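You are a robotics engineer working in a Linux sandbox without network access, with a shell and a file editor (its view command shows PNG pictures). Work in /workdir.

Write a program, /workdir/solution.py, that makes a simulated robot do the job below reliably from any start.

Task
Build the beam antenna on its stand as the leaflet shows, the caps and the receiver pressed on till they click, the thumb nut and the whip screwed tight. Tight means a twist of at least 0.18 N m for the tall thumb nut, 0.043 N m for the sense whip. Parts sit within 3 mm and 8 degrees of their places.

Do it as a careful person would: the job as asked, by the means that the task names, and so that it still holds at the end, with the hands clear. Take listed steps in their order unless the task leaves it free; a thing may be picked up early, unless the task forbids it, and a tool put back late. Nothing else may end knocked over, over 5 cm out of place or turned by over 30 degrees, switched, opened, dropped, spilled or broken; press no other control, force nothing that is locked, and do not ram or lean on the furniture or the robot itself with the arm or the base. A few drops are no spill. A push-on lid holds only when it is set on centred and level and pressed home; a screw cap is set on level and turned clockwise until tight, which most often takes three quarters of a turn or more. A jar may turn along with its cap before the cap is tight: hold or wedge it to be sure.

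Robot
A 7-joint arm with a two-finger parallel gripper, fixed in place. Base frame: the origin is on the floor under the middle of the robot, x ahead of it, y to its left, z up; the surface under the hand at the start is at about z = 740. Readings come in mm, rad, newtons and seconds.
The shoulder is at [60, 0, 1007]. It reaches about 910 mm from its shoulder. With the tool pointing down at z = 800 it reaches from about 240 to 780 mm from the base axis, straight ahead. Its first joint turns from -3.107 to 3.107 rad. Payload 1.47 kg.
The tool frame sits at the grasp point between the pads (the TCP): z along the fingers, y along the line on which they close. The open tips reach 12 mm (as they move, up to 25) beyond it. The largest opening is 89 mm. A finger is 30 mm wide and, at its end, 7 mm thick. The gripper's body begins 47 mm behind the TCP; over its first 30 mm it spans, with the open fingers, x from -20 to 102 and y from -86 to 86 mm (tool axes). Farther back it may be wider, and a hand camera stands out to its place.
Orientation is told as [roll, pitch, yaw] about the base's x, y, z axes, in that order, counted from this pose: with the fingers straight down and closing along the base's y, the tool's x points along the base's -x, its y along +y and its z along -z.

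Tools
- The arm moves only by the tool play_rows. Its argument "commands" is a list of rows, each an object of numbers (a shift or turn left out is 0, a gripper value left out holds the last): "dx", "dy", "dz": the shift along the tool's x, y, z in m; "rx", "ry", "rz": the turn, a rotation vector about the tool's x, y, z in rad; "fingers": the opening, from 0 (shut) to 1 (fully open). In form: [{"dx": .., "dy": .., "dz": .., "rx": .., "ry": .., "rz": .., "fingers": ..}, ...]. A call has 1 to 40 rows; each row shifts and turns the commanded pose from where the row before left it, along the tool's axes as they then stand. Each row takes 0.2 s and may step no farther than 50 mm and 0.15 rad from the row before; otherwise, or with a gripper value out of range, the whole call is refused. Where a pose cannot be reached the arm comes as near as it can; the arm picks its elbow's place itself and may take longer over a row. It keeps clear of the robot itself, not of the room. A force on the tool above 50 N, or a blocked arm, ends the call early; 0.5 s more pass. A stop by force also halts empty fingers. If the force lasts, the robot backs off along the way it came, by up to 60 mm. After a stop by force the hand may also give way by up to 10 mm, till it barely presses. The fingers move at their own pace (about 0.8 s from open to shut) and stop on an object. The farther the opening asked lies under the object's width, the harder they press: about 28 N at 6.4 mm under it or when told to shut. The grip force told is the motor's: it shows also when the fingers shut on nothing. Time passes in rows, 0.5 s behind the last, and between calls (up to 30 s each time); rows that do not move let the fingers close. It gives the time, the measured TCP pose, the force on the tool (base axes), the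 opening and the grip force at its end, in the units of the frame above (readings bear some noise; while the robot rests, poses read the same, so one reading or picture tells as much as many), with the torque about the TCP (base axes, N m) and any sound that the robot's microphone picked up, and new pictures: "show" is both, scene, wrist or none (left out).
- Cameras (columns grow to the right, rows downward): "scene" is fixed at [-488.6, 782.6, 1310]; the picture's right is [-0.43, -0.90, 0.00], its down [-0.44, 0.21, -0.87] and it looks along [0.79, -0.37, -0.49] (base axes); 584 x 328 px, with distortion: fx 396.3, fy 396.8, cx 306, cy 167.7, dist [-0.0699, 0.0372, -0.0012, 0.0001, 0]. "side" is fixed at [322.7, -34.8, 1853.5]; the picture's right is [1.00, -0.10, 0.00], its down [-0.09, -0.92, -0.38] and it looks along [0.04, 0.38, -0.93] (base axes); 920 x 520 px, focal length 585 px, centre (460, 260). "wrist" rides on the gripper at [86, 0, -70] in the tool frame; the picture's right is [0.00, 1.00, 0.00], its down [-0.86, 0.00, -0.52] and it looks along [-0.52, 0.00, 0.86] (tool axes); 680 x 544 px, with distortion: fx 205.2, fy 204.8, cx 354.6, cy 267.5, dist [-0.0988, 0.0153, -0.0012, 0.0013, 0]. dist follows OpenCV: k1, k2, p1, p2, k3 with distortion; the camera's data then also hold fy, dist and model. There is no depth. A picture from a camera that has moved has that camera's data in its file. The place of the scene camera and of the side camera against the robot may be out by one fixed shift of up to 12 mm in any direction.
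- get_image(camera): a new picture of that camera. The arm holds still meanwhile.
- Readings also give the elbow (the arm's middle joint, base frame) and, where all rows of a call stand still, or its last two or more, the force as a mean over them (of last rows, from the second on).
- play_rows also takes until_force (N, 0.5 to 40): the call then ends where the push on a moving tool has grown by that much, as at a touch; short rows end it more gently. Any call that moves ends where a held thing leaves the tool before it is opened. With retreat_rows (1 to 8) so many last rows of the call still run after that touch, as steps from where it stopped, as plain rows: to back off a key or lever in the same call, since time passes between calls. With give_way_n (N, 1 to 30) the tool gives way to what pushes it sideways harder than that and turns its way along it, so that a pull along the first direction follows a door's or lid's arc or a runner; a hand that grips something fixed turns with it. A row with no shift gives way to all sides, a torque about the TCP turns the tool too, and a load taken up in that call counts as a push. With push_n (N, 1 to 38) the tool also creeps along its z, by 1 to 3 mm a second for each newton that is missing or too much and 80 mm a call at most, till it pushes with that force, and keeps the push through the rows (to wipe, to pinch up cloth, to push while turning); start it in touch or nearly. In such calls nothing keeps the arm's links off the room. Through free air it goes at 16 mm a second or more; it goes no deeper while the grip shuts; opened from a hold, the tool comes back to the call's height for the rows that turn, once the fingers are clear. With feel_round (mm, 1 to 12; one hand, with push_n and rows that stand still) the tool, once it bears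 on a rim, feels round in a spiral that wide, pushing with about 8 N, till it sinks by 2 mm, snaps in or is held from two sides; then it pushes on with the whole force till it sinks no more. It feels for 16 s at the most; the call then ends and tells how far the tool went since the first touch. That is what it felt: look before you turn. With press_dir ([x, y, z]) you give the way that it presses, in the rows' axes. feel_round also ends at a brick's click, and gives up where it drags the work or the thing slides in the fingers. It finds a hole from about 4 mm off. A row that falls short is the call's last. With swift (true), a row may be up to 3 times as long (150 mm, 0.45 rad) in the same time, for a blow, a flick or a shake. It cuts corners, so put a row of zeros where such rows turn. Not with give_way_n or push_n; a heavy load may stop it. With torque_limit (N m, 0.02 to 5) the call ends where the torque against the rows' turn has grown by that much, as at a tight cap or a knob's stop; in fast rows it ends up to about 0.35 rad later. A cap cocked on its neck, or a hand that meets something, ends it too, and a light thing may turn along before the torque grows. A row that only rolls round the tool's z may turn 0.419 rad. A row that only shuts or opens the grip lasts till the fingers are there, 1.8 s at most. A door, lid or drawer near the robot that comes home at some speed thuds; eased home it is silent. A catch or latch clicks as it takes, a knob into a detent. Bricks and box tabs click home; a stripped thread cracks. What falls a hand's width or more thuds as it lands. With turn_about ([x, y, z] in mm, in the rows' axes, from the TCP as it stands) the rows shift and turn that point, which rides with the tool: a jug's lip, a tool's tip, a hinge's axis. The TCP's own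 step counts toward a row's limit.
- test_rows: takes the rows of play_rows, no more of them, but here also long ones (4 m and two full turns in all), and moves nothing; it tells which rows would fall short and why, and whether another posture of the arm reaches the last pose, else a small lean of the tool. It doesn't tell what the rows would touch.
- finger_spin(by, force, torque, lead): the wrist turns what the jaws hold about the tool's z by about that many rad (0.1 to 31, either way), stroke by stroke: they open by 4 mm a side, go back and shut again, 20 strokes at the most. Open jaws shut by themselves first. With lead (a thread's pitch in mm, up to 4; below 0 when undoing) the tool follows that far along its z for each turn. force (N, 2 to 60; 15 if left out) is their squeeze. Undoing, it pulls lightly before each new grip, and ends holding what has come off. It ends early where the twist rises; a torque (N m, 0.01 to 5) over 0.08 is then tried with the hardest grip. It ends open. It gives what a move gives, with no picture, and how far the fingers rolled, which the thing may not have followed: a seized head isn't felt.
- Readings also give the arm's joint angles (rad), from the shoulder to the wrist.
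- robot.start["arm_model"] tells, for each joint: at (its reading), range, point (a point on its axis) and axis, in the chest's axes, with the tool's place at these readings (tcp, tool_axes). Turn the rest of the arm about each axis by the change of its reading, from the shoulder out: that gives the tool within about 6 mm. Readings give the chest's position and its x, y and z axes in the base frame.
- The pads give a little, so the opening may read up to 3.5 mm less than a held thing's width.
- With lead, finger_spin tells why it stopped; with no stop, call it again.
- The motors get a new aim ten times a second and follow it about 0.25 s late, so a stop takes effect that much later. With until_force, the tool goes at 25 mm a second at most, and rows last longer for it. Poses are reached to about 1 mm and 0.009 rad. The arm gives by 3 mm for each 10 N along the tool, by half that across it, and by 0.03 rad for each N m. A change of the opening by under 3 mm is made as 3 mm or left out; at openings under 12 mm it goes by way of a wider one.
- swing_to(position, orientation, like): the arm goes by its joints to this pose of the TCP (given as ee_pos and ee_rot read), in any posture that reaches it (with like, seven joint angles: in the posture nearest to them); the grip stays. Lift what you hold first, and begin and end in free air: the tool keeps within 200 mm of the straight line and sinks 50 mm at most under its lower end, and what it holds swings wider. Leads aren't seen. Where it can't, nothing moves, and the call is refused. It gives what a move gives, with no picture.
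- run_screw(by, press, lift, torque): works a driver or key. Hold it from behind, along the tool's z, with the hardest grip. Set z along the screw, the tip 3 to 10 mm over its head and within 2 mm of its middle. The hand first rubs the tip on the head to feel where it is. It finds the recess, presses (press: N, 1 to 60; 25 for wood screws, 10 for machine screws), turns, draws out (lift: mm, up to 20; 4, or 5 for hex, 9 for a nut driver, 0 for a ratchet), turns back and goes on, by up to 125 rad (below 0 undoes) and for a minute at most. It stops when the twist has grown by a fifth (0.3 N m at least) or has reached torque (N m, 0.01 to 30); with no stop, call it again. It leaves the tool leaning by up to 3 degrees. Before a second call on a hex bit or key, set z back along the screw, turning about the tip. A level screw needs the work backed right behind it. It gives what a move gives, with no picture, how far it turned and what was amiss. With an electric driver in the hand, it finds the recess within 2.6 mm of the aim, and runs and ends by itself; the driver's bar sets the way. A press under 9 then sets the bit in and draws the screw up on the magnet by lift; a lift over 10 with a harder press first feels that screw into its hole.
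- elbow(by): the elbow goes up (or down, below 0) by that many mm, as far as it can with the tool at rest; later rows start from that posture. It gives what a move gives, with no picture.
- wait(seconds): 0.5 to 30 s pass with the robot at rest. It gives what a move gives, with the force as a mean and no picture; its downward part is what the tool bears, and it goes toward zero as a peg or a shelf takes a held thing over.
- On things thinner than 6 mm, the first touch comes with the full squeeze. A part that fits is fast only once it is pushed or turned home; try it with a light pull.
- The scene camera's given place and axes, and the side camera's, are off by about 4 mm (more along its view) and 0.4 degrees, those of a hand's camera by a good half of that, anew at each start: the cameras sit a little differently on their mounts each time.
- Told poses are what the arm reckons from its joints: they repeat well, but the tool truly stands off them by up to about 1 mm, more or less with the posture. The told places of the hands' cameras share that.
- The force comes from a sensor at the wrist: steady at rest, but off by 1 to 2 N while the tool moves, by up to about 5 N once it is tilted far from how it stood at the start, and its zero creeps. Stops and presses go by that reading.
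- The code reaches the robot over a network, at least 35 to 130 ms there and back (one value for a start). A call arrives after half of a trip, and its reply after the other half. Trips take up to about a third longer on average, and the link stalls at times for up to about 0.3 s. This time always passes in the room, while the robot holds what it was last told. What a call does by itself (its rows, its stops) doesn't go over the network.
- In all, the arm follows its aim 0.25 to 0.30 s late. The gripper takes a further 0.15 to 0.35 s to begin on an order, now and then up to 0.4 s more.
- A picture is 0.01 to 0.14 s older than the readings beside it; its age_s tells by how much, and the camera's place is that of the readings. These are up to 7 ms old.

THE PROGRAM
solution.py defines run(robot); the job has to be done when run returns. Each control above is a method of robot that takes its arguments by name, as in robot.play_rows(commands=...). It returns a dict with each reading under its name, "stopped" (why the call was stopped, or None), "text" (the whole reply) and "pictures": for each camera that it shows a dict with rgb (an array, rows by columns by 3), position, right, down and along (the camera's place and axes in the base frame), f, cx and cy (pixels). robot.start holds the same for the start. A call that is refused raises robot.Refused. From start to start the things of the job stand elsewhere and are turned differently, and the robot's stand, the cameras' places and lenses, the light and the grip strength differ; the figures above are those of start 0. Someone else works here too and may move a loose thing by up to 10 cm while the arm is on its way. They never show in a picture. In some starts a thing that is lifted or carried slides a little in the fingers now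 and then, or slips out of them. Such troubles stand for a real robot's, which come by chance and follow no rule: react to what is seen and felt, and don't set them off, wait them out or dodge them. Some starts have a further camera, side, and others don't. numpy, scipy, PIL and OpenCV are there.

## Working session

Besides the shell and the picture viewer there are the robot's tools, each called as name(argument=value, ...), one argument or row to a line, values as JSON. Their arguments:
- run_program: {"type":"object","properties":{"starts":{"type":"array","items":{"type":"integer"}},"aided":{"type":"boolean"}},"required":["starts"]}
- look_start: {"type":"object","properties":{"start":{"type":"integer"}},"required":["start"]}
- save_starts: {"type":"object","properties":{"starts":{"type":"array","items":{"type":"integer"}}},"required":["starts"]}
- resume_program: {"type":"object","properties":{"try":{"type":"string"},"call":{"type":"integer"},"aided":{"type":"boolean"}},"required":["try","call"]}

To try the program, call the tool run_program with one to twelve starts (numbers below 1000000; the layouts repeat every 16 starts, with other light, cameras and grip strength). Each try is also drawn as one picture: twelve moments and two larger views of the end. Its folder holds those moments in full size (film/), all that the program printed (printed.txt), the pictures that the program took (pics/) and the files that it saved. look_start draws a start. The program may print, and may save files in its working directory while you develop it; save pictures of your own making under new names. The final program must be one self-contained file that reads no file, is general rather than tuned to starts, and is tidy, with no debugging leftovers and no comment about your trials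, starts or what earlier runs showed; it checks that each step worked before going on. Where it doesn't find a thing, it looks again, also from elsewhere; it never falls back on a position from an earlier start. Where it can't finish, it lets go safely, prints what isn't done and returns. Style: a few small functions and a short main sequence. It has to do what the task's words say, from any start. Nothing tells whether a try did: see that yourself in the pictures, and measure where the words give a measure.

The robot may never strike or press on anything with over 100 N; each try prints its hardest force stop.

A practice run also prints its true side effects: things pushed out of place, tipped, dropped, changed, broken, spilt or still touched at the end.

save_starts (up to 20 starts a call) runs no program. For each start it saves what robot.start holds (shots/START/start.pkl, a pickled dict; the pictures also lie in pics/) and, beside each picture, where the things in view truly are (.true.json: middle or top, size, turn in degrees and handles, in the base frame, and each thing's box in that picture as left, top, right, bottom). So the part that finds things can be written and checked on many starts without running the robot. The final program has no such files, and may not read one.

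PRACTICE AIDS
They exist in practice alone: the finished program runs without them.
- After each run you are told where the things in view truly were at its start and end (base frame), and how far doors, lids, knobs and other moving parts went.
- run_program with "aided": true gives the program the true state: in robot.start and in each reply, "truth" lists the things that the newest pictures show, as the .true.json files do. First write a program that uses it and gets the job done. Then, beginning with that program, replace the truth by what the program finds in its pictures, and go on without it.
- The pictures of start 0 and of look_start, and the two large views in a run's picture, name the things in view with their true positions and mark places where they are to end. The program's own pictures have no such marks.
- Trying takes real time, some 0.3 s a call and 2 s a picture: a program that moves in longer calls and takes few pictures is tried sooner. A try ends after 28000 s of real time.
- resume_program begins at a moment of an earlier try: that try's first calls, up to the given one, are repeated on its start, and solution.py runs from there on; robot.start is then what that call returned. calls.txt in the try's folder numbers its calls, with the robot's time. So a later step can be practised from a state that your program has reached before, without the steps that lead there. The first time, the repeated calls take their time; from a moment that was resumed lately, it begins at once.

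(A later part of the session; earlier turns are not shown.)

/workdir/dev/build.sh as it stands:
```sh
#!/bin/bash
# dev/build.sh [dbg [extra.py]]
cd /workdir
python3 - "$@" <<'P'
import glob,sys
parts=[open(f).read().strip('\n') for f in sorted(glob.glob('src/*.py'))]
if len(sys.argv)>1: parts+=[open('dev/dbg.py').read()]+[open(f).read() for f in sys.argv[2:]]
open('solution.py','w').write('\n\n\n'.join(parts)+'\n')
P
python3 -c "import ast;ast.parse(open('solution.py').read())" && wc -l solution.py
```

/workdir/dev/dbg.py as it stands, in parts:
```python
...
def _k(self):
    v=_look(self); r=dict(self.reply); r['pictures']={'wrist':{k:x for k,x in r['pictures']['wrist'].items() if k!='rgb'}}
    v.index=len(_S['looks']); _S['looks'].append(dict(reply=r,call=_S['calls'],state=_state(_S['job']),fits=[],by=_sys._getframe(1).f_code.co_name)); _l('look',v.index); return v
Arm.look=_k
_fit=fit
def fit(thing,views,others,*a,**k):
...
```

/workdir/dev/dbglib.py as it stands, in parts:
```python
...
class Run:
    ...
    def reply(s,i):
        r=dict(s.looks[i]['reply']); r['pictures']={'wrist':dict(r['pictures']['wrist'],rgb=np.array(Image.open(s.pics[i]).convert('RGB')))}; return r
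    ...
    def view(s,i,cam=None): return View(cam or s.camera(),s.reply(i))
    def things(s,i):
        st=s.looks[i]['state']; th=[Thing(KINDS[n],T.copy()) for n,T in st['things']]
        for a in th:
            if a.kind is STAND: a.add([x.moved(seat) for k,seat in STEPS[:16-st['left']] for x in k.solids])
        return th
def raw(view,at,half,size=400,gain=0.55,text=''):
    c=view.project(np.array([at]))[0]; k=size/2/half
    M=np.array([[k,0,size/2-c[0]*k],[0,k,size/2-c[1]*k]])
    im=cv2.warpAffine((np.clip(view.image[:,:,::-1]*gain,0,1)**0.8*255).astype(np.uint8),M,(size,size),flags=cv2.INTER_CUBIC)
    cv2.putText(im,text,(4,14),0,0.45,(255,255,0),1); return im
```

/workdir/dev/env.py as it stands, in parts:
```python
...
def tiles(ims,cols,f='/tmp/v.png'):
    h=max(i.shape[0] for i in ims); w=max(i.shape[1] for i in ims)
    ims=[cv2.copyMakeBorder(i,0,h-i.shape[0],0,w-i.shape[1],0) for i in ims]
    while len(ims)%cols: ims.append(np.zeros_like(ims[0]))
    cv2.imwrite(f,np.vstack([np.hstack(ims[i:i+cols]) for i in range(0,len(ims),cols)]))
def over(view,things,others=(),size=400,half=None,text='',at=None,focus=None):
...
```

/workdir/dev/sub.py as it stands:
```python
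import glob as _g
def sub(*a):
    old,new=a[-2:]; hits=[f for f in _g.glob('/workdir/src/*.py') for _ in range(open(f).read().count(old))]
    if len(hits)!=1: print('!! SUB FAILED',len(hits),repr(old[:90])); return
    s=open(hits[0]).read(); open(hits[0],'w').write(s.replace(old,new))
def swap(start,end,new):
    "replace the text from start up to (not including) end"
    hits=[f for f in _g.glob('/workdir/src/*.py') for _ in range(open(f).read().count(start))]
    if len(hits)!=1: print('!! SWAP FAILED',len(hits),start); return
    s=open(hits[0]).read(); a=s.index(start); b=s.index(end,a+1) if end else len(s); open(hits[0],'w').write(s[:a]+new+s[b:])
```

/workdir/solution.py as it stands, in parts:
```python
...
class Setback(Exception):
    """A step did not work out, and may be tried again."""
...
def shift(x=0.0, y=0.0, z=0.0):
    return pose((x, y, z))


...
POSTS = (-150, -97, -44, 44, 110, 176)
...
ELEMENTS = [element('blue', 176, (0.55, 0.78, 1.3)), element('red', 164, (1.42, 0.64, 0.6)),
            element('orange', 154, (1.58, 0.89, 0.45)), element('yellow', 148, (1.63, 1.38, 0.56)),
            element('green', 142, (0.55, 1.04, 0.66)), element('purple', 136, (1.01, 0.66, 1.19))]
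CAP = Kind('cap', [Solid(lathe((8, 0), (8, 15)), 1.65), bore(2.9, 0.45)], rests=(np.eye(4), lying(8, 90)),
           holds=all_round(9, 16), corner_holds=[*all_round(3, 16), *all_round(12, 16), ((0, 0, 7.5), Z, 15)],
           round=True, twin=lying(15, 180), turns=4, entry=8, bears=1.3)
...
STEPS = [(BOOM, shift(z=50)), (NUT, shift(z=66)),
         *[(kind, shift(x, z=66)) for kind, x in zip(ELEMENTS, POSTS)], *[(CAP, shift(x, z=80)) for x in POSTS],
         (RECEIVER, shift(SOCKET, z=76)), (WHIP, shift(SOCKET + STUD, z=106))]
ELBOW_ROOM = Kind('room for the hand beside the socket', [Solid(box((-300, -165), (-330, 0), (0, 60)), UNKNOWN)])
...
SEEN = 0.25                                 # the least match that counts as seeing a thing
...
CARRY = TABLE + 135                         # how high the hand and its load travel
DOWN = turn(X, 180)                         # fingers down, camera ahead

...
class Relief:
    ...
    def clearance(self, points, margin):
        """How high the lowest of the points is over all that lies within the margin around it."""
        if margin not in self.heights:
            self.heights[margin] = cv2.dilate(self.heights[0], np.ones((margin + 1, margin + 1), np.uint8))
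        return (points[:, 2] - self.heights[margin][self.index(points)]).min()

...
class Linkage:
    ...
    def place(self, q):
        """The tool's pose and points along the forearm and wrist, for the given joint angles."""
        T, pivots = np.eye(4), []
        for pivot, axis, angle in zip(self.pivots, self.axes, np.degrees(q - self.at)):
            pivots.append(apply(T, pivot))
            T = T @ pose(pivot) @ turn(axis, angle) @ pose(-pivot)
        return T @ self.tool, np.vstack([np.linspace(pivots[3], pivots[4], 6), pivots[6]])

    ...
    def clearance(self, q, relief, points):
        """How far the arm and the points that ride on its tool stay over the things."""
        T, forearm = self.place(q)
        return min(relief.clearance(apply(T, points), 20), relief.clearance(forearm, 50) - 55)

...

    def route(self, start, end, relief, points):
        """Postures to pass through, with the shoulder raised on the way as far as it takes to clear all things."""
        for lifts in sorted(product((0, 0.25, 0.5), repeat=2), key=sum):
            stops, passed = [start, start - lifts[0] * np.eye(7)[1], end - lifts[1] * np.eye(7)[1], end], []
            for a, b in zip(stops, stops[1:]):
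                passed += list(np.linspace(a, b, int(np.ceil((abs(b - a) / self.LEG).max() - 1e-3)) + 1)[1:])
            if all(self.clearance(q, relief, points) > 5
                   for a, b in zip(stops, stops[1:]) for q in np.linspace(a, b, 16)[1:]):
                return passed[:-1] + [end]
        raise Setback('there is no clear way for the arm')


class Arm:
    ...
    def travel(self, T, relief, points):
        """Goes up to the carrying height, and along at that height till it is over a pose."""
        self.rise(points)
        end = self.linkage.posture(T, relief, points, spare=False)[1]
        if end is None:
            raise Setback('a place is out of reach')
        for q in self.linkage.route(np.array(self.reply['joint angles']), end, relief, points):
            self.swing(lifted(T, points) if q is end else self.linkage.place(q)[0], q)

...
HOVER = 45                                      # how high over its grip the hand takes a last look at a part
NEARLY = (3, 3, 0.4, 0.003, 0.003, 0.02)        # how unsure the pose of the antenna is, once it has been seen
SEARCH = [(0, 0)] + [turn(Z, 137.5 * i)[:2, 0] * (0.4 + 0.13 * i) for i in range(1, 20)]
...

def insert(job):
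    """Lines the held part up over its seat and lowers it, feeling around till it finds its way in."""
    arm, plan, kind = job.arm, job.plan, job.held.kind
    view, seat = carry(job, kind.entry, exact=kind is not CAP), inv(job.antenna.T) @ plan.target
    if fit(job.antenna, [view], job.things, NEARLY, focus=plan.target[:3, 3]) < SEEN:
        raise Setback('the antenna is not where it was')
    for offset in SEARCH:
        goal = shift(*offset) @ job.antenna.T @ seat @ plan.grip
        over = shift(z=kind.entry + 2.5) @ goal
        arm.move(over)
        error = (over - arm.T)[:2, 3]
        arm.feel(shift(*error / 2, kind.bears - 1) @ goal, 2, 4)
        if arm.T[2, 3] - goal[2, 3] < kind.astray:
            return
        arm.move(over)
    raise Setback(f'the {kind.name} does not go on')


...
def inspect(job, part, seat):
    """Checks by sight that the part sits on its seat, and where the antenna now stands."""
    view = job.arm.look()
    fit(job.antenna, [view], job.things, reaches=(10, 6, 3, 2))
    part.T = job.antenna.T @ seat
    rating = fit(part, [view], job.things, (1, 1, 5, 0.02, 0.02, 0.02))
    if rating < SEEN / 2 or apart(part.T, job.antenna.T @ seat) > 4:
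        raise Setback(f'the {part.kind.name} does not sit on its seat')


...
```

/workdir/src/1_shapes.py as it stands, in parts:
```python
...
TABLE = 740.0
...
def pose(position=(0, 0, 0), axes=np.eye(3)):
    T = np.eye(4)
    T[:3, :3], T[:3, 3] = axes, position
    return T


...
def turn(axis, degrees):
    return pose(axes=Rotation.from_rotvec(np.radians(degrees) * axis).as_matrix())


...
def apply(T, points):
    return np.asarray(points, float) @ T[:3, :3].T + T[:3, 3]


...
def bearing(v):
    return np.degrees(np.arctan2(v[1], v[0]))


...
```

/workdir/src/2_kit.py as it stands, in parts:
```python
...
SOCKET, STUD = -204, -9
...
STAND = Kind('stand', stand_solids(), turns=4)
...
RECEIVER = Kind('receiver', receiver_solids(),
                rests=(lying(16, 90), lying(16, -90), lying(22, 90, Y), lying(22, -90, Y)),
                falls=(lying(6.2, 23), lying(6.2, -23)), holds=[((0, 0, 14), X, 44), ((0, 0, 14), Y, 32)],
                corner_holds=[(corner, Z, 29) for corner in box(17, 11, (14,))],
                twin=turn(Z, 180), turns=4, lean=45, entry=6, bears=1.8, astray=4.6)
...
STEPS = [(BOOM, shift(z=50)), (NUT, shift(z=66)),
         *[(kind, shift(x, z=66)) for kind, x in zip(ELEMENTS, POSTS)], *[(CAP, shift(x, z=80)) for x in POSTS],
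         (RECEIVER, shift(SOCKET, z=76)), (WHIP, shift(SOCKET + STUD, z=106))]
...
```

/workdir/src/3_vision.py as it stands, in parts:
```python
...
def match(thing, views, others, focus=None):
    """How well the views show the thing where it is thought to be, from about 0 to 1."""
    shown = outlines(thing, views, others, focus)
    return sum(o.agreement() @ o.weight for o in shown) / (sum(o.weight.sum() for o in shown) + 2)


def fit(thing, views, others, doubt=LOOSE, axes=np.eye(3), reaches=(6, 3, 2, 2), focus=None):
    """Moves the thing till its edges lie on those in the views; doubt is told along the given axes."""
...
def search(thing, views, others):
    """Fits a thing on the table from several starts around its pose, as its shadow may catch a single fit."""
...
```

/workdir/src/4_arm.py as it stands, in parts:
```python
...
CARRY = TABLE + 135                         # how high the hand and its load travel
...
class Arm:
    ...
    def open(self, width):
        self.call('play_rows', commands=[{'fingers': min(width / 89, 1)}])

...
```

```bash
cd /workdir; cat > /tmp/drift.py <<'E'
import glob,re,sys,numpy as np
rows=[];mv={}
for f in sorted(sum([glob.glob(f'runs/{r}*/log.txt') for r in sys.argv[1:]],[])):
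    L=open(f).read().split('\n'); kind=None; zs=[]; out=[]
    for i,l in enumerate(L):
        m=re.search(r'MOUNT_NEXT (.*)',l)
        if m: kind=m.group(1).split()[-1]
        m=re.search(r'fit (insert|inspect) stand (\S+) \[(\S+) (\S+) (\S+)\] y(\S+) t(\S+) moved \[([^\]]*)\]',l)
        if m:
            d=np.array(m.group(8).split(),float); mv.setdefault((m.group(1),kind),[]).append([*d,float(m.group(2))]); zs.append((float(m.group(5)),float(m.group(7))))
            if kind=='receiver' and m.group(1)=='insert': out.append(f"fit {m.group(2)} mv {d.round(1)}")
        m=re.search(r'INSPECT (receiver|whip)\[(\S+) (\S+) (\S+)\]',l)
        if m: out.append(f'{m.group(1)[0]} seatz {float(m.group(4))-(816 if m.group(1)[0]=="r" else 846):.1f}')
    zs=np.array(zs); print(f[5:-8],'z first/mid/last',(zs[[0,len(zs)//2,-1],0]-740).round(1),'maxtilt',zs[:,1].max(),*out)
for k,v in mv.items():
    v=np.array(v); n=np.linalg.norm(v[:,:2],axis=1); print(k,len(v),'xy move 50/90/max',np.percentile(n,[50,90,100]).round(1),'dz mean',v[:,2].mean().round(2),'rating min/med',v[:,3].min(),np.median(v[:,3]))
E
python3 /tmp/drift.py 042 043 045
```

```text
042_start48 z first/mid/last [0.  0.7 0.4] maxtilt 0.4 fit 0.43 mv [-0.3  1.  -0.2] r seatz 0.9 w seatz 0.2
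042_start49 z first/mid/last [0.4 1.2 1. ] maxtilt 0.2 fit 0.58 mv [1.3 0.2 0. ] r seatz 1.1 w seatz 0.9
042_start50 z first/mid/last [-0.1  0.8  1.1] maxtilt 0.3 fit 0.49 mv [ 3.2  2.3 -0.2] r seatz 0.5 w seatz 0.6
042_start51 z first/mid/last [0.  0.3 0.4] maxtilt 0.3 fit 0.66 mv [-0.4  0.4 -0.3] r seatz 0.5 w seatz 0.0
042_start52 z first/mid/last [-0.7  0.7  0.5] maxtilt 0.4 fit 0.57 mv [-0.2  0.3 -0.2] r seatz 0.3 w seatz 0.1
042_start53 z first/mid/last [-0.3  1.3  1.1] maxtilt 0.5 fit 0.56 mv [0.8 1.4 0.2] r seatz 0.6 w seatz 0.5
042_start54 z first/mid/last [-0.2 -0.1  0.7] maxtilt 0.3 fit 0.47 mv [0.4 0.2 0.3] r seatz 0.1 w seatz -0.1
042_start55 z first/mid/last [0.5 1.  0.4] maxtilt 0.3 fit 0.62 mv [ 0.  -0.6 -0.5] r seatz 0.9 w seatz 0.5
042_start56 z first/mid/last [-0.2  0.5  1. ] maxtilt 0.4 fit 0.68 mv [-0.3  1.5 -0.1] r seatz 0.7 w seatz 0.3
042_start57 z first/mid/last [0.2 0.2 1.3] maxtilt 0.4 fit 0.67 mv [-0.4  1.1  0.1] r seatz 1.0 w seatz 1.1
042_start58 z first/mid/last [-0.1  0.9  0.2] maxtilt 0.7 fit 0.35 mv [0.1 0.9 0.1] r seatz 0.4 w seatz -0.1
042_start59 z first/mid/last [0.  0.1 0.6] maxtilt 0.8 fit 0.56 mv [0.1 0.6 0.1] r seatz 0.7
043_start60 z first/mid/last [-0.5  0.7  1.3] maxtilt 0.3 fit 0.41 mv [ 1.3  1.5 -0.3] r seatz 1.0 w seatz 1.0
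043_start61 z first/mid/last [-0.4  0.1  0.6] maxtilt 0.5 fit 0.59 mv [-0.8 -0.5 -0.1] r seatz 0.0 w seatz -0.2
043_start62 z first/mid/last [-0.6  1.1  1.3] maxtilt 0.4 fit 0.52 mv [-0.3  1.7  0.2] r seatz 0.8 w seatz 1.0
043_start63 z first/mid/last [-0.3  0.2  0.6] maxtilt 0.5 fit 0.56 mv [-0.6  0.  -0.2] r seatz -0.2 w seatz -0.2
043_start64 z first/mid/last [-0.2  0.6  0.6] maxtilt 0.7 fit 0.56 mv [ 0.1 -0.8 -0.2] r seatz 0.1 w seatz -0.1
043_start65 z first/mid/last [-0.6  0.9  0.6] maxtilt 0.6 fit 0.52 mv [ 1.7  0.3 -0.4] r seatz 1.0 w seatz 1.8
043_start66 z first/mid/last [-0.2  0.7  0.9] maxtilt 0.4 fit 0.60 mv [ 1.1 -0.   0.3] r seatz 0.8 w seatz 1.0
043_start67 z first/mid/last [-0.3  0.4  0. ] maxtilt 0.5 fit 0.61 mv [-0.2  1.2 -0.2] r seatz 0.6 w seatz 0.1
043_start68 z first/mid/last [-0.9  0.   0.5] maxtilt 0.4 fit 0.55 mv [-0.1  1.4 -0.2] r seatz 0.5 w seatz 0.3
043_start69 z first/mid/last [-0.6  1.   1.5] maxtilt 0.4 fit 0.46 mv [1.2 1.5 0.1] r seatz 1.0 w seatz 1.4
043_start70 z first/mid/last [0.6 1.3 1.3] maxtilt 0.5 fit 0.57 mv [-0.9  1.3 -0.2] r seatz 1.5 w seatz 0.8
043_start71 z first/mid/last [-0.3  0.8  1.3] maxtilt 0.6 fit 0.55 mv [-1.4  0.5 -0.2] r seatz 0.8 w seatz 0.3
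045_start75 z first/mid/last [0.7 1.9 0.7] maxtilt 0.4 fit 0.42 mv [3.5 1.1 0.1] r seatz 2.0 fit 0.60 mv [-0.7 -0.5 -0.4] r seatz 0.4 w seatz 0.5
045_start76 z first/mid/last [0.  0.2 1. ] maxtilt 0.4 fit 0.53 mv [ 0.5  0.7 -0.1] r seatz 1.0 w seatz 1.0
045_start77 z first/mid/last [-0.4  0.9  0.2] maxtilt 0.4 fit 0.58 mv [-0.6  0.4 -0.4] r seatz 0.7 w seatz 0.7
045_start82 z first/mid/last [-0.2  0.3  1.1] maxtilt 0.3 fit 0.45 mv [2.3 0.8 0.2] r seatz 0.8 w seatz 0.8
('insert', 'boom') 28 xy move 50/90/max [0.4 0.6 0.8] dz mean 0.05 rating min/med 0.61 0.69
('inspect', 'boom') 28 xy move 50/90/max [0.3 0.5 0.7] dz mean -0.0 rating min/med 0.5 0.635
('insert', 'nut') 28 xy move 50/90/max [0.5 0.9 1.1] dz mean 0.01 rating min/med 0.44 0.495
('inspect', 'nut') 28 xy move 50/90/max [0.2 0.4 0.6] dz mean 0.03 rating min/med 0.46 0.53
('insert', 'element') 168 xy move 50/90/max [0.3 0.6 0.9] dz mean 0.06 rating min/med 0.44 0.61
('inspect', 'element') 168 xy move 50/90/max [0.3 0.7 1.1] dz mean -0.01 rating min/med 0.54 0.6
('insert', 'cap') 168 xy move 50/90/max [0.4 0.9 1.6] dz mean 0.14 rating min/med 0.44 0.57
('inspect', 'cap') 168 xy move 50/90/max [0.4 1.1 2.3] dz mean -0.07 rating min/med 0.46 0.59
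('insert', 'receiver') 29 xy move 50/90/max [1.2 2.1 3.9] dz mean -0.08 rating min/med 0.35 0.56
('inspect', 'receiver') 29 xy move 50/90/max [0.8 2.  3.2] dz mean -0.05 rating min/med 0.39 0.54
('insert', 'whip') 27 xy move 50/90/max [0.8 1.3 1.7] dz mean 0.39 rating min/med 0.44 0.5
('inspect', 'whip') 27 xy move 50/90/max [0.7 1.2 1.6] dz mean -0.06 rating min/med 0.52 0.61
```

```bash
cd /workdir; cat dev/see.py dev/dbglib.py | head -60; for r in 042_start50 045_start75 045_start82; do grep -B4 "fit insert stand" runs/$r/log.txt | grep -A1 -B2 "fit carry receiver" | cut -c1-140; done
```

```text
# dev/see.py RUN look[:fit] ... -> raw and overlay for each fit of these looks
exec(open('/workdir/dev/dbglib.py').read())
r=Run(sys.argv[1]); ims=[]
for a in sys.argv[2:]:
    i,*k=map(int,a.split(':')); v=r.view(i); fits=r.looks[i]['fits']
    for n,T0,T,rating in ([fits[k[0]]] if k else fits):
        th=r.things(i); me=min([t for t in th if t.kind.name==n],key=lambda t:apart(t.T,T0)); me.T=T; oth=[t for t in th if t is not me]
        os_=outlines(me,[v],oth); uv=os_[0].uv if os_ else np.array([[340.,260]]); half=max(np.ptp(uv,axis=0).max()/2+15,25); at=os_[0].points[norm(uv-(uv.min(0)+uv.max(0))/2,axis=1).argmin()] if os_ else T[:3,3]
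        ims+=[raw(v,at,half,380,text=f'{i} {r.looks[i]["by"]}'),over(v,[me],oth,380,half,f'{n} {rating:.2f}',at)]
tiles(ims,4)
exec(open('/workdir/dev/env.py').read())
from PIL import Image
KINDS={x.name:x for x in [ROBOT,STAND,BOOM,HOLDER,LEAFLET,*ELEMENTS,RECEIVER,CAP,NUT,WHIP]}
class Run:
    def __init__(s,name):
        s.dir=glob.glob(f'/workdir/runs/{name}*')[0]; s.d=pickle.load(open(s.dir+'/dbg.pkl','rb')); s.looks=s.d['looks']
        s.pics=sorted([f for f in glob.glob(s.dir+'/pics/*_wrist.png') if not os.path.basename(f).startswith('000')],key=lambda f:int(os.path.basename(f).split('_')[0]))[-len(s.looks):]
    def reply(s,i):
        r=dict(s.looks[i]['reply']); r['pictures']={'wrist':dict(r['pictures']['wrist'],rgb=np.array(Image.open(s.pics[i]).convert('RGB')))}; return r
    def camera(s):
        c=Camera(); c.offset,c.table=s.d['end']['offset'].copy(),s.d['end']['table']; return c
    def view(s,i,cam=None): return View(cam or s.camera(),s.reply(i))
    def things(s,i):
        st=s.looks[i]['state']; th=[Thing(KINDS[n],T.copy()) for n,T in st['things']]
        for a in th:
            if a.kind is STAND: a.add([x.moved(seat) for k,seat in STEPS[:16-st['left']] for x in k.solids])
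        return th
def raw(view,at,half,size=400,gain=0.55,text=''):
    c=view.project(np.array([at]))[0]; k=size/2/half
    M=np.array([[k,0,size/2-c[0]*k],[0,k,size/2-c[1]*k]])
    im=cv2.warpAffine((np.clip(view.image[:,:,::-1]*gain,0,1)**0.8*255).astype(np.uint8),M,(size,size),flags=cv2.INTER_CUBIC)
    cv2.putText(im,text,(4,14),0,0.45,(255,255,0),1); return im
 518 1000.9        . play_ n1 look [538.8 141.5 858.4] y0.1 t44.9 F [-0.1 -0.4 -1. ] o 44.1 28.0
 518 1000.9        look 77
 518 1000.9        fit carry receiver 0.40 [523.2 141.7 835.3] y-89.7 t0.2 moved [0.22 0.38 0.09] turned 0.1 
 518 1000.9      fit insert stand 0.49 [527.2 -60.4 741.0] y-89.1 t0.2 moved [ 3.18  2.32 -0.17] turned 0.6 
 600 1177.2        . play_ n1 look [535.6 244.9 862.7] y0.4 t37.5 F [-0.5 -0.1 -1.1] o 44.0 22.8
 600 1177.2        look 98
 600 1177.2        fit carry receiver 0.33 [521.9 245.3 837.4] y-89.8 t0.7 moved [0.09 0.24 0.45] turned 0.5 
 600 1177.2      fit insert stand 0.42 [526.8 42.4 741.6] y-89.4 t0.1 moved [3.5  1.12 0.11] turned 0.3 
--
 645 1302.2        . play_ n1 look [535.4 246.3 860.0] y0.1 t37.3 F [-0.7 -0.4 -1. ] o 44.0 22.8
 645 1302.2        look 112
 645 1302.2        fit carry receiver 0.34 [521.7 246.5 835.2] y-89.7 t0.6 moved [-0.09  0.37  0.33] turned 0.5 
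 645 1302.2      fit insert stand 0.60 [523.0 41.6 740.4] y-89.5 t0.1 moved [-0.72 -0.51 -0.36] turned 0.1 
 473  972.0        . play_ n1 look [539.4 141.6 858.6] y0.2 t45.0 F [-0.8  0.1 -0.1] o 44.1 24.9
 473  972.0        look 78
 473  972.0        fit carry receiver 0.38 [524.3 141.4 835.8] y-90.1 t0.3 moved [ 0.37 -0.33  0.69] turned 0.0 
 473  972.0      fit insert stand 0.45 [526.0 -61.1 741.0] y-89.6 t0.2 moved [2.26 0.78 0.16] turned 0.4 
```

```bash
cd /workdir; cat > /tmp/s3.py <<'E'
exec(open('/workdir/dev/dbglib.py').read())
ims=[]
for name,i in (('042_start50',77),('045_start75',98),('045_start82',78),('045_start75',112)):
    r=Run(name); v=r.view(i); fits=r.looks[i]['fits']; th=r.things(i)
    rec=[t for t in th if t.kind is RECEIVER][0]; rec.T=fits[0][2]; ant=[t for t in th if t.kind is STAND][0]
    at=apply(fits[1][1],[SOCKET+30,0,76]); row=[raw(v,at,110,420,text=name)]
    for T in fits[1][1:3]:
        ant.T=T; row.append(over(v,[ant],[t for t in th if t is not ant],420,110,'',at))
    ims+=row
tiles(ims,3)
E
python3 /tmp/s3.py
```

```text
(no output)
```

View /tmp/v.png

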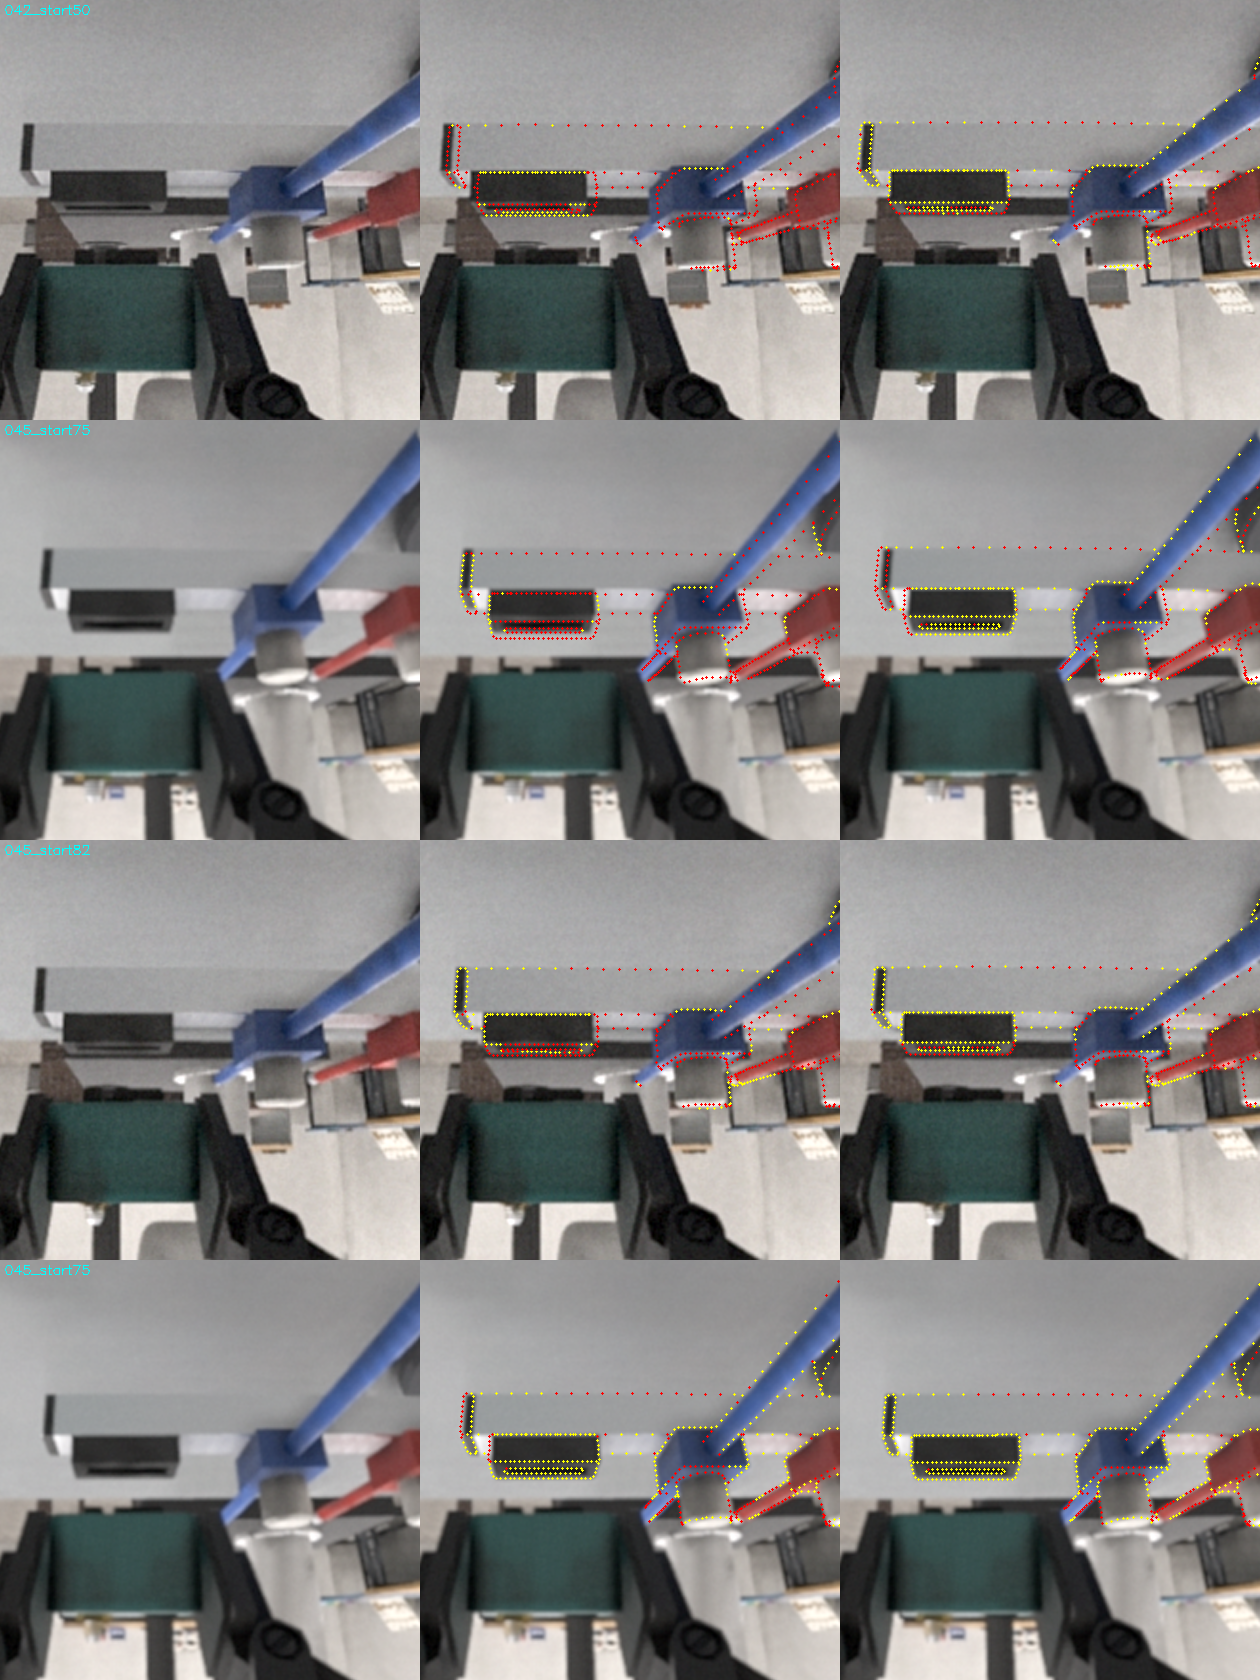

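```bash
cd /workdir; cat > /tmp/ins.py <<'E'
import glob,re,sys,numpy as np
seat=dict(boom=790,nut=806,element=806,cap=820,receiver=816,whip=846)
res={}
for f in sorted(sum([glob.glob(f'runs/{r}*/log.txt') for r in sys.argv[1:]],[])):
    L=open(f).read().split('\n'); i=0
    for i,l in enumerate(L):
        if 'fit insert stand' in l:
            m=re.search(r'fit carry ([a-z ]+) (\S+) \[(\S+) (\S+) (\S+)\]',L[i-1]); kind=m.group(1).split()[-1]
            az=lambda x: float(re.search(r'\[(\S+) (\S+) (\S+)\]',x).group(3))
            off=float(m.group(5))-az(L[i-3]); sz=az(l)-740
            j=i+1; t=[]
            while ' . play' in L[j]:
                if ' F4 ' in L[j] and not ' F4 ' in L[j+1]: t.append(az(L[j])+off-seat[kind])
                j+=1
            ok='SETBACK' not in L[j]
            r=res.setdefault(kind,dict(inn=[],out=[],n=[]))
            if not t: continue
            if ok: r['inn'].append((t[-1],t[-1]-sz,f[5:-8]))
            r['out']+=[(x,x-sz) for x in (t[:-1] if ok else t)]; r['n'].append(len(t))
for k,r in res.items():
    a=np.array([x[:2] for x in r['inn']]); print(k,'tries',np.bincount(r['n'])[1:])
    print('   in  abs',np.percentile(a[:,0],[0,10,50,90,100]).round(1),'rel',np.percentile(a[:,1],[0,10,50,90,100]).round(1),max(r['inn'])[2])
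    if k in('receiver','whip','nut'): print('      top',np.sort(a[:,0])[-5:].round(1))
    if r['out']: b=np.array(r['out']); print('   out abs',np.percentile(b[:,0],[0,10,50,90,100]).round(1),'rel',np.percentile(b[:,1],[0,10,50,90,100]).round(1))
E
python3 /tmp/ins.py 039 042 043 045
```

```text
boom tries [38  0  0  0  0  0  0  0  1]
   in  abs [-1.4 -0.6  0.2  1.3  2.6] rel [-1.1 -0.4  0.4  1.2  2. ] 039_start27
   out abs [ 7.8  7.9  8.7 13.5 23.2] rel [ 8.   8.1  8.9 13.7 23.4]
nut tries [39]
   in  abs [5.1 5.7 6.  6.6 7. ] rel [4.5 5.6 6.2 6.8 7.4] 039_start26
      top [6.6 6.6 6.6 6.7 7. ]
element tries [211  16   3   0   4]
   in  abs [-0.7 -0.2  0.3  0.9  5.1] rel [-1.1 -0.5  0.1  0.8  4.3] 039_start26
   out abs [10.7 11.2 11.6 12.3 20.5] rel [10.1 10.8 11.4 11.9 20. ]
cap tries [232   2]
   in  abs [0.  0.9 1.5 2.8 5.9] rel [-0.8  0.   0.9  2.5  4.6] 039_start29
   out abs [6.  6.  6.1 6.3 6.3] rel [4.6 4.7 4.9 5.1 5.2]
receiver tries [36  3  0  0  1]
   in  abs [1.3 1.5 2.3 4.9 7.3] rel [0.5 0.9 2.  4.3 6.4] 039_start17
      top [4.9 4.9 5.3 6.1 7.3]
   out abs [5.9 6.  6.2 6.2 6.2] rel [4.7 4.7 4.7 5.5 5.9]
whip tries [36]
   in  abs [1.8 2.9 3.1 3.7 4.6] rel [1.2 1.7 2.3 3.  3.4] 039_start27
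      top [3.6 3.9 4.  4.2 4.6]
```

```bash
cd /workdir; cat dev/env.py | head -20; cat > /tmp/chain.py <<'E'
exec(open('/workdir/dev/dbglib.py').read())
import multiprocessing as mp
def upright(T): return pose([*T[:2,3],TABLE])@turn(Z,bearing(T[:,0]))
VAR={'old':(False,(3,3,.4,.003,.003,.02)),'lev':(True,(3,3,.4,.003,.003,.02)),'lev1':(True,(1,1,.5,.003,.003,.02)),'lev.5':(True,(.5,.5,.5,.003,.003,.02))}
def one(name):
    r=Run(name); out=[]; cur={}
    for i,lk in enumerate(r.looks):
        st=[f for f in lk['fits'] if f[0]=='stand']
        if not st or lk['by'] not in ('carry','inspect'): continue
        k=16-lk['state']['left']; kind,seat=STEPS[k]
        if k<6: continue
        v=r.view(i); th=r.things(i); ant=[t for t in th if t.kind is STAND][0]
        if lk['by']=='carry': th[lk['state']['held']].T=lk['fits'][0][2]
        for n,(lev,d) in VAR.items():
            T0=cur.get(n,st[0][1]); ant.T=upright(T0) if lev else T0; p0=(ant.T@seat)[:3,3]
            if lk['by']=='carry': rt=fit(ant,[v],th,d,focus=p0)
            else: rt=fit(ant,[v],th,reaches=(10,6,3,2))
            cur[n]=ant.T.copy(); p=(ant.T@seat)[:3,3]
            out.append((name,n,lk['by'],kind.name.split()[-1],*((p-p0)@ant.T[:3,:3]),p[2]-seat[2,3]-740,rt,*p[:2]))
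    return out
names=[os.path.basename(p) for p in sorted(glob.glob('/workdir/runs/04[235]*'))]
with mp.Pool(2) as P: R=sum(P.map(one,names),[])
pickle.dump(R,open('/tmp/chain.pkl','wb'))
for by in ('carry','inspect'):
  for k in ('cap','receiver','whip'):
    for n in VAR:
        a=np.array([x[4:9] for x in R if x[1:4]==(n,by,k)])
        print(by,k,n.ljust(6),len(a),'along rms %.2f across mean %.2f rms %.2f max %.1f | z mean %.2f sd %.2f | rating %.3f'%(np.sqrt((a[:,0]**2).mean()),a[:,1].mean(),np.sqrt((a[:,1]**2).mean()),abs(a[:,1]).max(),a[:,3].mean(),a[:,3].std(),a[:,4].mean()))
E
nproc; OMP_NUM_THREADS=1 timeout 570 python3 /tmp/chain.py
```

```text
import sys,glob,time,pickle,json,os
os.environ['OMP_NUM_THREADS']='1'; os.environ['OPENBLAS_NUM_THREADS']='1'
for f in sorted(glob.glob('/workdir/src/*.py')): exec(compile(open(f).read(),f,'exec'))
np.set_printoptions(precision=2,suppress=True,linewidth=170); cv2.setNumThreads(1)
if 'tool_pose' not in globals():
    def tool_pose(reply): return pose(reply['ee_pos'],Rotation.from_euler('xyz',reply['ee_rot']).as_matrix()@np.diag([-1.,1,-1]))
def truths(s):
    out={}
    for f in glob.glob(f'/workdir/shots/{s}/pics/*.true.json'):
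        for t in json.load(open(f))['things']: out[t['name'],tuple(t['centre'])]=t
    return list(out.values())
def middle(th): return apply(th.T,(th.corners.min(0)+th.corners.max(0))/2)
def tiles(ims,cols,f='/tmp/v.png'):
    h=max(i.shape[0] for i in ims); w=max(i.shape[1] for i in ims)
    ims=[cv2.copyMakeBorder(i,0,h-i.shape[0],0,w-i.shape[1],0) for i in ims]
    while len(ims)%cols: ims.append(np.zeros_like(ims[0]))
    cv2.imwrite(f,np.vstack([np.hstack(ims[i:i+cols]) for i in range(0,len(ims),cols)]))
def over(view,things,others=(),size=400,half=None,text='',at=None,focus=None):
    os_=[o for t in things for o in outlines(t,[view],[*things,*others],focus)]
    uv=np.vstack([o.uv for o in os_]) if os_ else np.array([[340.,260]])
2
carry cap old    168 along rms 0.44 across mean 0.03 rms 0.24 max 0.9 | z mean 0.38 sd 0.40 | rating 0.572
carry cap lev    168 along rms 0.33 across mean 0.03 rms 0.29 max 1.0 | z mean -0.00 sd 0.03 | rating 0.580
carry cap lev1   168 along rms 0.32 across mean 0.03 rms 0.27 max 0.9 | z mean -0.01 sd 0.06 | rating 0.581
carry cap lev.5  168 along rms 0.31 across mean 0.03 rms 0.23 max 0.9 | z mean -0.02 sd 0.13 | rating 0.580
carry receiver old    29 along rms 1.16 across mean 0.31 rms 0.87 max 2.8 | z mean 0.76 sd 0.47 | rating 0.537
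carry receiver lev    29 along rms 0.73 across mean -0.57 rms 0.78 max 1.4 | z mean 0.04 sd 0.06 | rating 0.582
carry receiver lev1   29 along rms 0.70 across mean -0.28 rms 0.45 max 1.0 | z mean 0.17 sd 0.15 | rating 0.577
carry receiver lev.5  29 along rms 0.67 across mean -0.08 rms 0.26 max 0.9 | z mean 0.26 sd 0.23 | rating 0.573
carry whip old    27 along rms 0.48 across mean 0.39 rms 0.66 max 2.1 | z mean 0.56 sd 0.57 | rating 0.502
carry whip lev    27 along rms 0.58 across mean 0.71 rms 0.88 max 1.8 | z mean -0.02 sd 0.01 | rating 0.510
carry whip lev1   27 along rms 0.53 across mean 0.66 rms 0.82 max 1.7 | z mean -0.11 sd 0.08 | rating 0.510
carry whip lev.5  27 along rms 0.43 across mean 0.56 rms 0.68 max 1.4 | z mean -0.29 sd 0.25 | rating 0.511
inspect cap old    168 along rms 0.49 across mean -0.08 rms 0.29 max 1.3 | z mean 0.43 sd 0.41 | rating 0.587
inspect cap lev    168 along rms 0.32 across mean -0.05 rms 0.27 max 1.3 | z mean -0.09 sd 0.16 | rating 0.605
inspect cap lev1   168 along rms 0.32 across mean -0.05 rms 0.26 max 1.3 | z mean -0.09 sd 0.16 | rating 0.605
inspect cap lev.5  168 along rms 0.32 across mean -0.04 rms 0.26 max 1.3 | z mean -0.09 sd 0.16 | rating 0.605
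inspect receiver old    29 along rms 0.81 across mean -0.38 rms 0.59 max 1.6 | z mean 0.63 sd 0.61 | rating 0.522
inspect receiver lev    29 along rms 0.38 across mean 0.15 rms 0.62 max 1.9 | z mean 0.05 sd 0.34 | rating 0.550
inspect receiver lev1   29 along rms 0.39 across mean -0.13 rms 0.58 max 1.7 | z mean 0.05 sd 0.34 | rating 0.550
inspect receiver lev.5  29 along rms 0.40 across mean -0.32 rms 0.67 max 1.5 | z mean 0.05 sd 0.34 | rating 0.550
inspect whip old    27 along rms 0.70 across mean -0.12 rms 0.53 max 1.1 | z mean 0.54 sd 0.50 | rating 0.601
inspect whip lev    27 along rms 0.40 across mean -0.09 rms 0.53 max 1.1 | z mean -0.20 sd 0.24 | rating 0.608
inspect whip lev1   27 along rms 0.42 across mean -0.05 rms 0.52 max 1.1 | z mean -0.20 sd 0.24 | rating 0.608
inspect whip lev.5  27 along rms 0.46 across mean 0.05 rms 0.51 max 1.2 | z mean -0.20 sd 0.24 | rating 0.608
```

```bash
cd /workdir; sed -i "s/if k in('receiver','whip','nut'): print('      top',np.sort(a\[:,0\])\[-5:\].round(1))/print('      top',np.sort(a[:,0])[-14:].round(1))/" /tmp/ins.py; python3 /tmp/ins.py 039 042 043 045 | grep -A2 "^cap\|^rec\|^whip" | grep -v " in "; python3 - <<'E'
import glob,re,numpy as np
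v=[]
for f in glob.glob('/workdir/runs/04[35]*/log.txt'):
    prev=None;inc=False
    for l in open(f):
        if ' CARRY' in l: inc=True
        if 'fit carry' in l or 'SETBACK' in l: inc=False
        m=re.match(r'\s*\d+\s+(\S+)\s+\. (\S+).*?\[(\S+) (\S+) (\S+)\]',l)
        if m:
            cur=np.array(m.group(1,3,4,5),float)
            if inc and m.group(2)=='swing': v.append((np.linalg.norm(cur[1:]-prev[1:]),cur[0]-prev[0]))
            prev=cur
v=np.array(v)
for a,b in ((0,30),(30,60),(60,100),(100,150),(150,250),(250,400),(400,900)):
    s=v[(v[:,0]>=a)&(v[:,0]<b)]; print(a,b,len(s),np.percentile(s[:,1],[0,10,50,90]).round(1))
E
```

```text
cap tries [232   2]
      top [4.6 4.7 4.7 5.  5.1 5.1 5.1 5.2 5.4 5.4 5.5 5.5 5.9 5.9]
--
receiver tries [36  3  0  0  1]
      top [3.8 4.  4.3 4.3 4.4 4.5 4.6 4.8 4.9 4.9 4.9 5.3 6.1 7.3]
--
whip tries [36]
      top [3.3 3.4 3.4 3.4 3.4 3.4 3.4 3.5 3.6 3.6 3.9 4.  4.2 4.6]
0 30 17 [0.  2.3 2.7 3.2]
30 60 35 [1.1 1.6 2.2 3.2]
60 100 60 [1.1 1.4 2.  2.7]
100 150 86 [1.1 1.6 2.  2.9]
150 250 141 [1.1 1.5 2.1 2.7]
250 400 77 [1.4 1.6 2.2 2.5]
400 900 54 [1.7 1.9 2.3 2.9]
```

```bash
cd /workdir; cat > /tmp/ins2.py <<'E'
import glob,re,sys,numpy as np
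seat=dict(cap=820,receiver=816); R={'cap':[],'receiver':[]}
for f in sorted(sum([glob.glob(f'runs/{r}*/log.txt') for r in sys.argv[1:]],[])):
    L=open(f).read().split('\n')
    for i,l in enumerate(L):
        if 'fit insert stand' in l:
            m=re.search(r'fit carry ([a-z ]+) (\S+) \[(\S+) (\S+) (\S+)\].*moved \[([^\]]*)\]',L[i-1]); kind=m.group(1).split()[-1]
            if kind not in seat: continue
            az=lambda x: float(re.search(r'\[(\S+) (\S+) (\S+)\]',x).group(3))
            off=float(m.group(5))-az(L[i-3]); j=i+1; t=[]
            while ' . play' in L[j]:
                if ' F4 ' in L[j]: t.append(L[j])
                j+=1
            if not t or 'SETBACK' in L[j]: continue
            h=az(t[-1])+off-seat[kind]; F=re.search(r' F (\[[^\]]*\])',t[-1]).group(1); dz=float(m.group(6).split()[2])
            if kind=='cap':
                s=next((x for x in L[j:j+24] if 'snap' in x),None)
                if s: R[kind].append((round(h,1),f[5:-8],'snap at %.1f'%(az(s)+off-820),'inhand dz %.1f'%dz,m.group(2),F))
            else:
                s=next((x for x in L[j:j+12] if 'fit inspect receiver' in x),None)
                R[kind].append((round(h,1),f[5:-8],'seen at %.1f'%(az(s)-816),s.split()[5],'inhand dz %.1f'%dz,F,'standmv',re.search(r'moved (\[[^\]]*\])',l).group(1)))
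c=sorted(R['cap'])
for x in c[100:103]+c[-11:]: print(*x)
c=sorted(R['receiver'])
for x in c[5:26:5]+c[-13:]: print(*x)
E
python3 /tmp/ins2.py 039 042 043 045
```

```text
1.4 039_start23 snap at 0.6 inhand dz 0.3 0.33 [ 0.  -0.5  0.8]
1.4 039_start30 snap at -0.1 inhand dz -0.3 0.31 [-0.2  0.5  0.5]
1.4 039_start30 snap at 0.1 inhand dz 0.7 0.22 [-0.3  0.2  1.3]
5.0 043_start62 snap at 0.1 inhand dz -0.1 0.28 [-1.1  0.   0.7]
5.1 039_start23 snap at -0.1 inhand dz -0.5 0.38 [-0.1 -1.4  1. ]
5.1 042_start53 snap at -1.1 inhand dz -0.4 0.33 [-0.7  0.5  1.3]
5.1 043_start64 snap at 0.0 inhand dz 1.9 0.37 [-1.6 -0.6 -0.5]
5.2 039_start26 snap at 0.0 inhand dz -0.1 0.29 [-1.  -0.3  0.2]
5.4 039_start27 snap at 0.6 inhand dz 0.6 0.34 [-1.1  0.9  0. ]
5.4 045_start75 snap at -0.7 inhand dz -0.3 0.29 [-1.6  0.2  0.4]
5.5 039_start23 snap at 0.6 inhand dz 0.2 0.30 [-0.7 -1.   0.2]
5.5 043_start70 snap at 0.9 inhand dz 0.6 0.28 [-1.1 -0.6  0. ]
5.9 039_start29 snap at -0.2 inhand dz -0.0 0.24 [-0.4  0.8  0.7]
5.9 045_start75 snap at -0.0 inhand dz 0.4 0.31 [-1.1 -0.9  0.6]
1.5 043_start62 seen at 1.7 0.52 inhand dz -0.7 [-1.1  0.1  0.8] standmv [-0.34  1.72  0.15]
1.8 042_start59 seen at 1.5 0.57 inhand dz 0.4 [-0.1  0.8  0. ] standmv [0.1  0.63 0.14]
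2.1 039_start23 seen at 1.9 0.52 inhand dz 1.3 [ 0.5  0.1 -0.1] standmv [ 0.25  0.89 -0.63]
2.3 042_start55 seen at 1.2 0.63 inhand dz 0.5 [-0.2  0.2 -0.1] standmv [ 0.01 -0.55 -0.47]
3.7 042_start50 seen at 1.6 0.42 inhand dz 0.1 [-0.5 -0.2 -0.6] standmv [ 3.18  2.32 -0.17]
4.0 045_start76 seen at 2.0 0.49 inhand dz 0.4 [-0.5 -0.5  0.1] standmv [ 0.53  0.67 -0.12]
4.3 039_start19 seen at 2.1 0.62 inhand dz 0.8 [-0.1 -0.8 -1.4] standmv [-0.6   0.87 -0.27]
4.3 043_start64 seen at 1.1 0.55 inhand dz 1.4 [-1.3  0.  -0.5] standmv [ 0.13 -0.76 -0.21]
4.4 043_start60 seen at 1.9 0.47 inhand dz 0.5 [-1.2  0.1  0.4] standmv [ 1.32  1.5  -0.28]
4.5 043_start67 seen at 1.3 0.63 inhand dz 0.5 [-0.9 -0.8 -0.6] standmv [-0.16  1.15 -0.17]
4.6 039_start29 seen at 2.7 0.50 inhand dz -0.1 [-0.3  0.7  0. ] standmv [1.79 1.91 0.08]
4.8 039_start30 seen at 2.5 0.51 inhand dz -0.1 [-0.9  0.3  0. ] standmv [0.81 1.4  0.17]
4.9 043_start65 seen at 2.3 0.46 inhand dz 0.7 [-1.6  0.4  0.1] standmv [ 1.73  0.34 -0.37]
4.9 043_start69 seen at 2.1 0.48 inhand dz 0.9 [-1.1  0.  -0.6] standmv [1.18 1.46 0.13]
4.9 045_start82 seen at 1.7 0.47 inhand dz 0.7 [-0.5 -0.1  0.2] standmv [2.26 0.78 0.16]
5.3 039_start27 seen at 3.2 0.51 inhand dz 0.6 [-0.4 -0.6 -0.6] standmv [ 1.92  1.52 -0.13]
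6.1 045_start75 seen at 1.7 0.05 inhand dz 0.5 [-0.5 -0.3 -0.2] standmv [3.5  1.12 0.11]
7.3 039_start17 seen at 2.8 0.01 inhand dz 3.2 [0.  0.  0.6] standmv [1.62 1.1  0.18]
```

```bash
cd /workdir; cat > /tmp/e.py <<'E'
exec(open('/workdir/dev/sub.py').read())
swap("    def route(self","            if all(self.clearance",'''    def legs(self, a, b, stride):
        """Postures from one to another, one swing apart; in each the tool goes no farther than the stride."""
        way = [self.place(q)[0] for q in np.linspace(a, b, 6)]
        count = max((abs(b - a) / self.LEG).max(), sum(map(apart, way, way[1:])) / stride)
        return list(np.linspace(a, b, int(np.ceil(count - 1e-3)) + 1)[1:])

    def route(self, start, end, relief, points, stride):
        """Postures to pass through, with the shoulder raised on the way as far as it takes to clear all things."""
        for lifts in sorted(product((0, 0.25, 0.5), repeat=2), key=sum):
            stops = [start, start - lifts[0] * np.eye(7)[1], end - lifts[1] * np.eye(7)[1], end]
''')
swap("            if all(self.clearance","        raise Setback('there is no clear way",'''            stretches = list(zip(stops, stops[1:]))
            if all(self.clearance(q, relief, points) > 5 for a, b in stretches for q in np.linspace(a, b, 16)[1:]):
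                return [q for a, b in stretches for q in self.legs(a, b, stride)][:-1] + [end]
''')
sub("""        for q in self.linkage.route(np.array(self.reply['joint angles']), end, relief, points):""",
"""        stride = STRIDE if self.reply['finger_force'] > 8 else np.inf
        for q in self.linkage.route(np.array(self.reply['joint angles']), end, relief, points, stride):""")
sub("""DOWN = turn(X, 180) ""","""STRIDE = 80                                 # a load is swung only so far at a time, which keeps it slow
DOWN = turn(X, 180) """)
sub("""NEARLY = (3, 3, 0.4, 0.003, 0.003, 0.02)        #""","""NEARLY = (1, 1, 0.5, 0.003, 0.003, 0.02)        #""")
sub("""def insert(job):
""",'''def fit_antenna(job, view, **options):
    """Corrects the pose of the antenna by a view, starting anew from level on the table."""
    job.antenna.T = shift(*job.antenna.T[:2, 3], TABLE) @ turn(Z, bearing(job.antenna.T[:, 0]))
    return fit(job.antenna, [view], job.things, **options)


def insert(job):
''')
sub("if fit(job.antenna, [view], job.things, NEARLY, focus=plan.target[:3, 3]) < SEEN:","if fit_antenna(job, view, doubt=NEARLY, focus=plan.target[:3, 3]) < SEEN:")
sub("    fit(job.antenna, [view], job.things, reaches=(10, 6, 3, 2))\n","    fit_antenna(job, view, reaches=(10, 6, 3, 2))\n")
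sub("""         *[(kind, shift(x, z=66)) for kind, x in zip(ELEMENTS, POSTS)], *[(CAP, shift(x, z=80)) for x in POSTS],
""","""         *[(kind, shift(x, z=66)) for kind, x in zip(ELEMENTS, POSTS)], *[(CAP, shift(x, z=80)) for x in POSTS[::-1]],
""")
E
python3 /tmp/e.py; python3 - <<'E'
s=open('/workdir/dev/dbg.py').read()
if 'fit_antenna' not in s:
    s=s.replace("by=_sys._getframe(1).f_code.co_name\n    if by not in","by=_sys._getframe(1).f_code.co_name\n    if by=='fit_antenna': by=_sys._getframe(2).f_code.co_name\n    if by not in")
    open('/workdir/dev/dbg.py','w').write(s)
E
grep -c fit_antenna dev/dbg.py; grep -n "route(" dev/*.py | cut -c1-220; dev/build.sh; awk 'length>120' solution.py; grep -n "def legs" -A20 solution.py
```

```text
1
dev/stress.py:16:                qs=[np.array(arm.reply['joint angles'])]+arm.linkage.route(np.array(arm.reply['joint angles']),end,relief,self.load())
dev/t_plan.py:13:    try: r=job.arm.linkage.route(job.q,end,relief,pts); n.append(len(r))
1492 solution.py
777:    def legs(self, a, b, stride):
778-        """Postures from one to another, one swing apart; in each the tool goes no farther than the stride."""
779-        way = [self.place(q)[0] for q in np.linspace(a, b, 6)]
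780-        count = max((abs(b - a) / self.LEG).max(), sum(map(apart, way, way[1:])) / stride)
781-        return list(np.linspace(a, b, int(np.ceil(count - 1e-3)) + 1)[1:])
782-
783-    def route(self, start, end, relief, points, stride):
784-        """Postures to pass through, with the shoulder raised on the way as far as it takes to clear all things."""
785-        for lifts in sorted(product((0, 0.25, 0.5), repeat=2), key=sum):
786-            stops = [start, start - lifts[0] * np.eye(7)[1], end - lifts[1] * np.eye(7)[1], end]
787-            stretches = list(zip(stops, stops[1:]))
788-            if all(self.clearance(q, relief, points) > 5 for a, b in stretches for q in np.linspace(a, b, 16)[1:]):
789-                return [q for a, b in stretches for q in self.legs(a, b, stride)][:-1] + [end]
790-        raise Setback('there is no clear way for the arm')
791-
792-
793-class Arm:
794-    """The robot, with the pose it was last sent to (aim) and the pose it reads (T)."""
795-
796-    def __init__(self, robot):
797-        self.robot, self.linkage, self.camera = robot, Linkage(robot.start), Camera()
```

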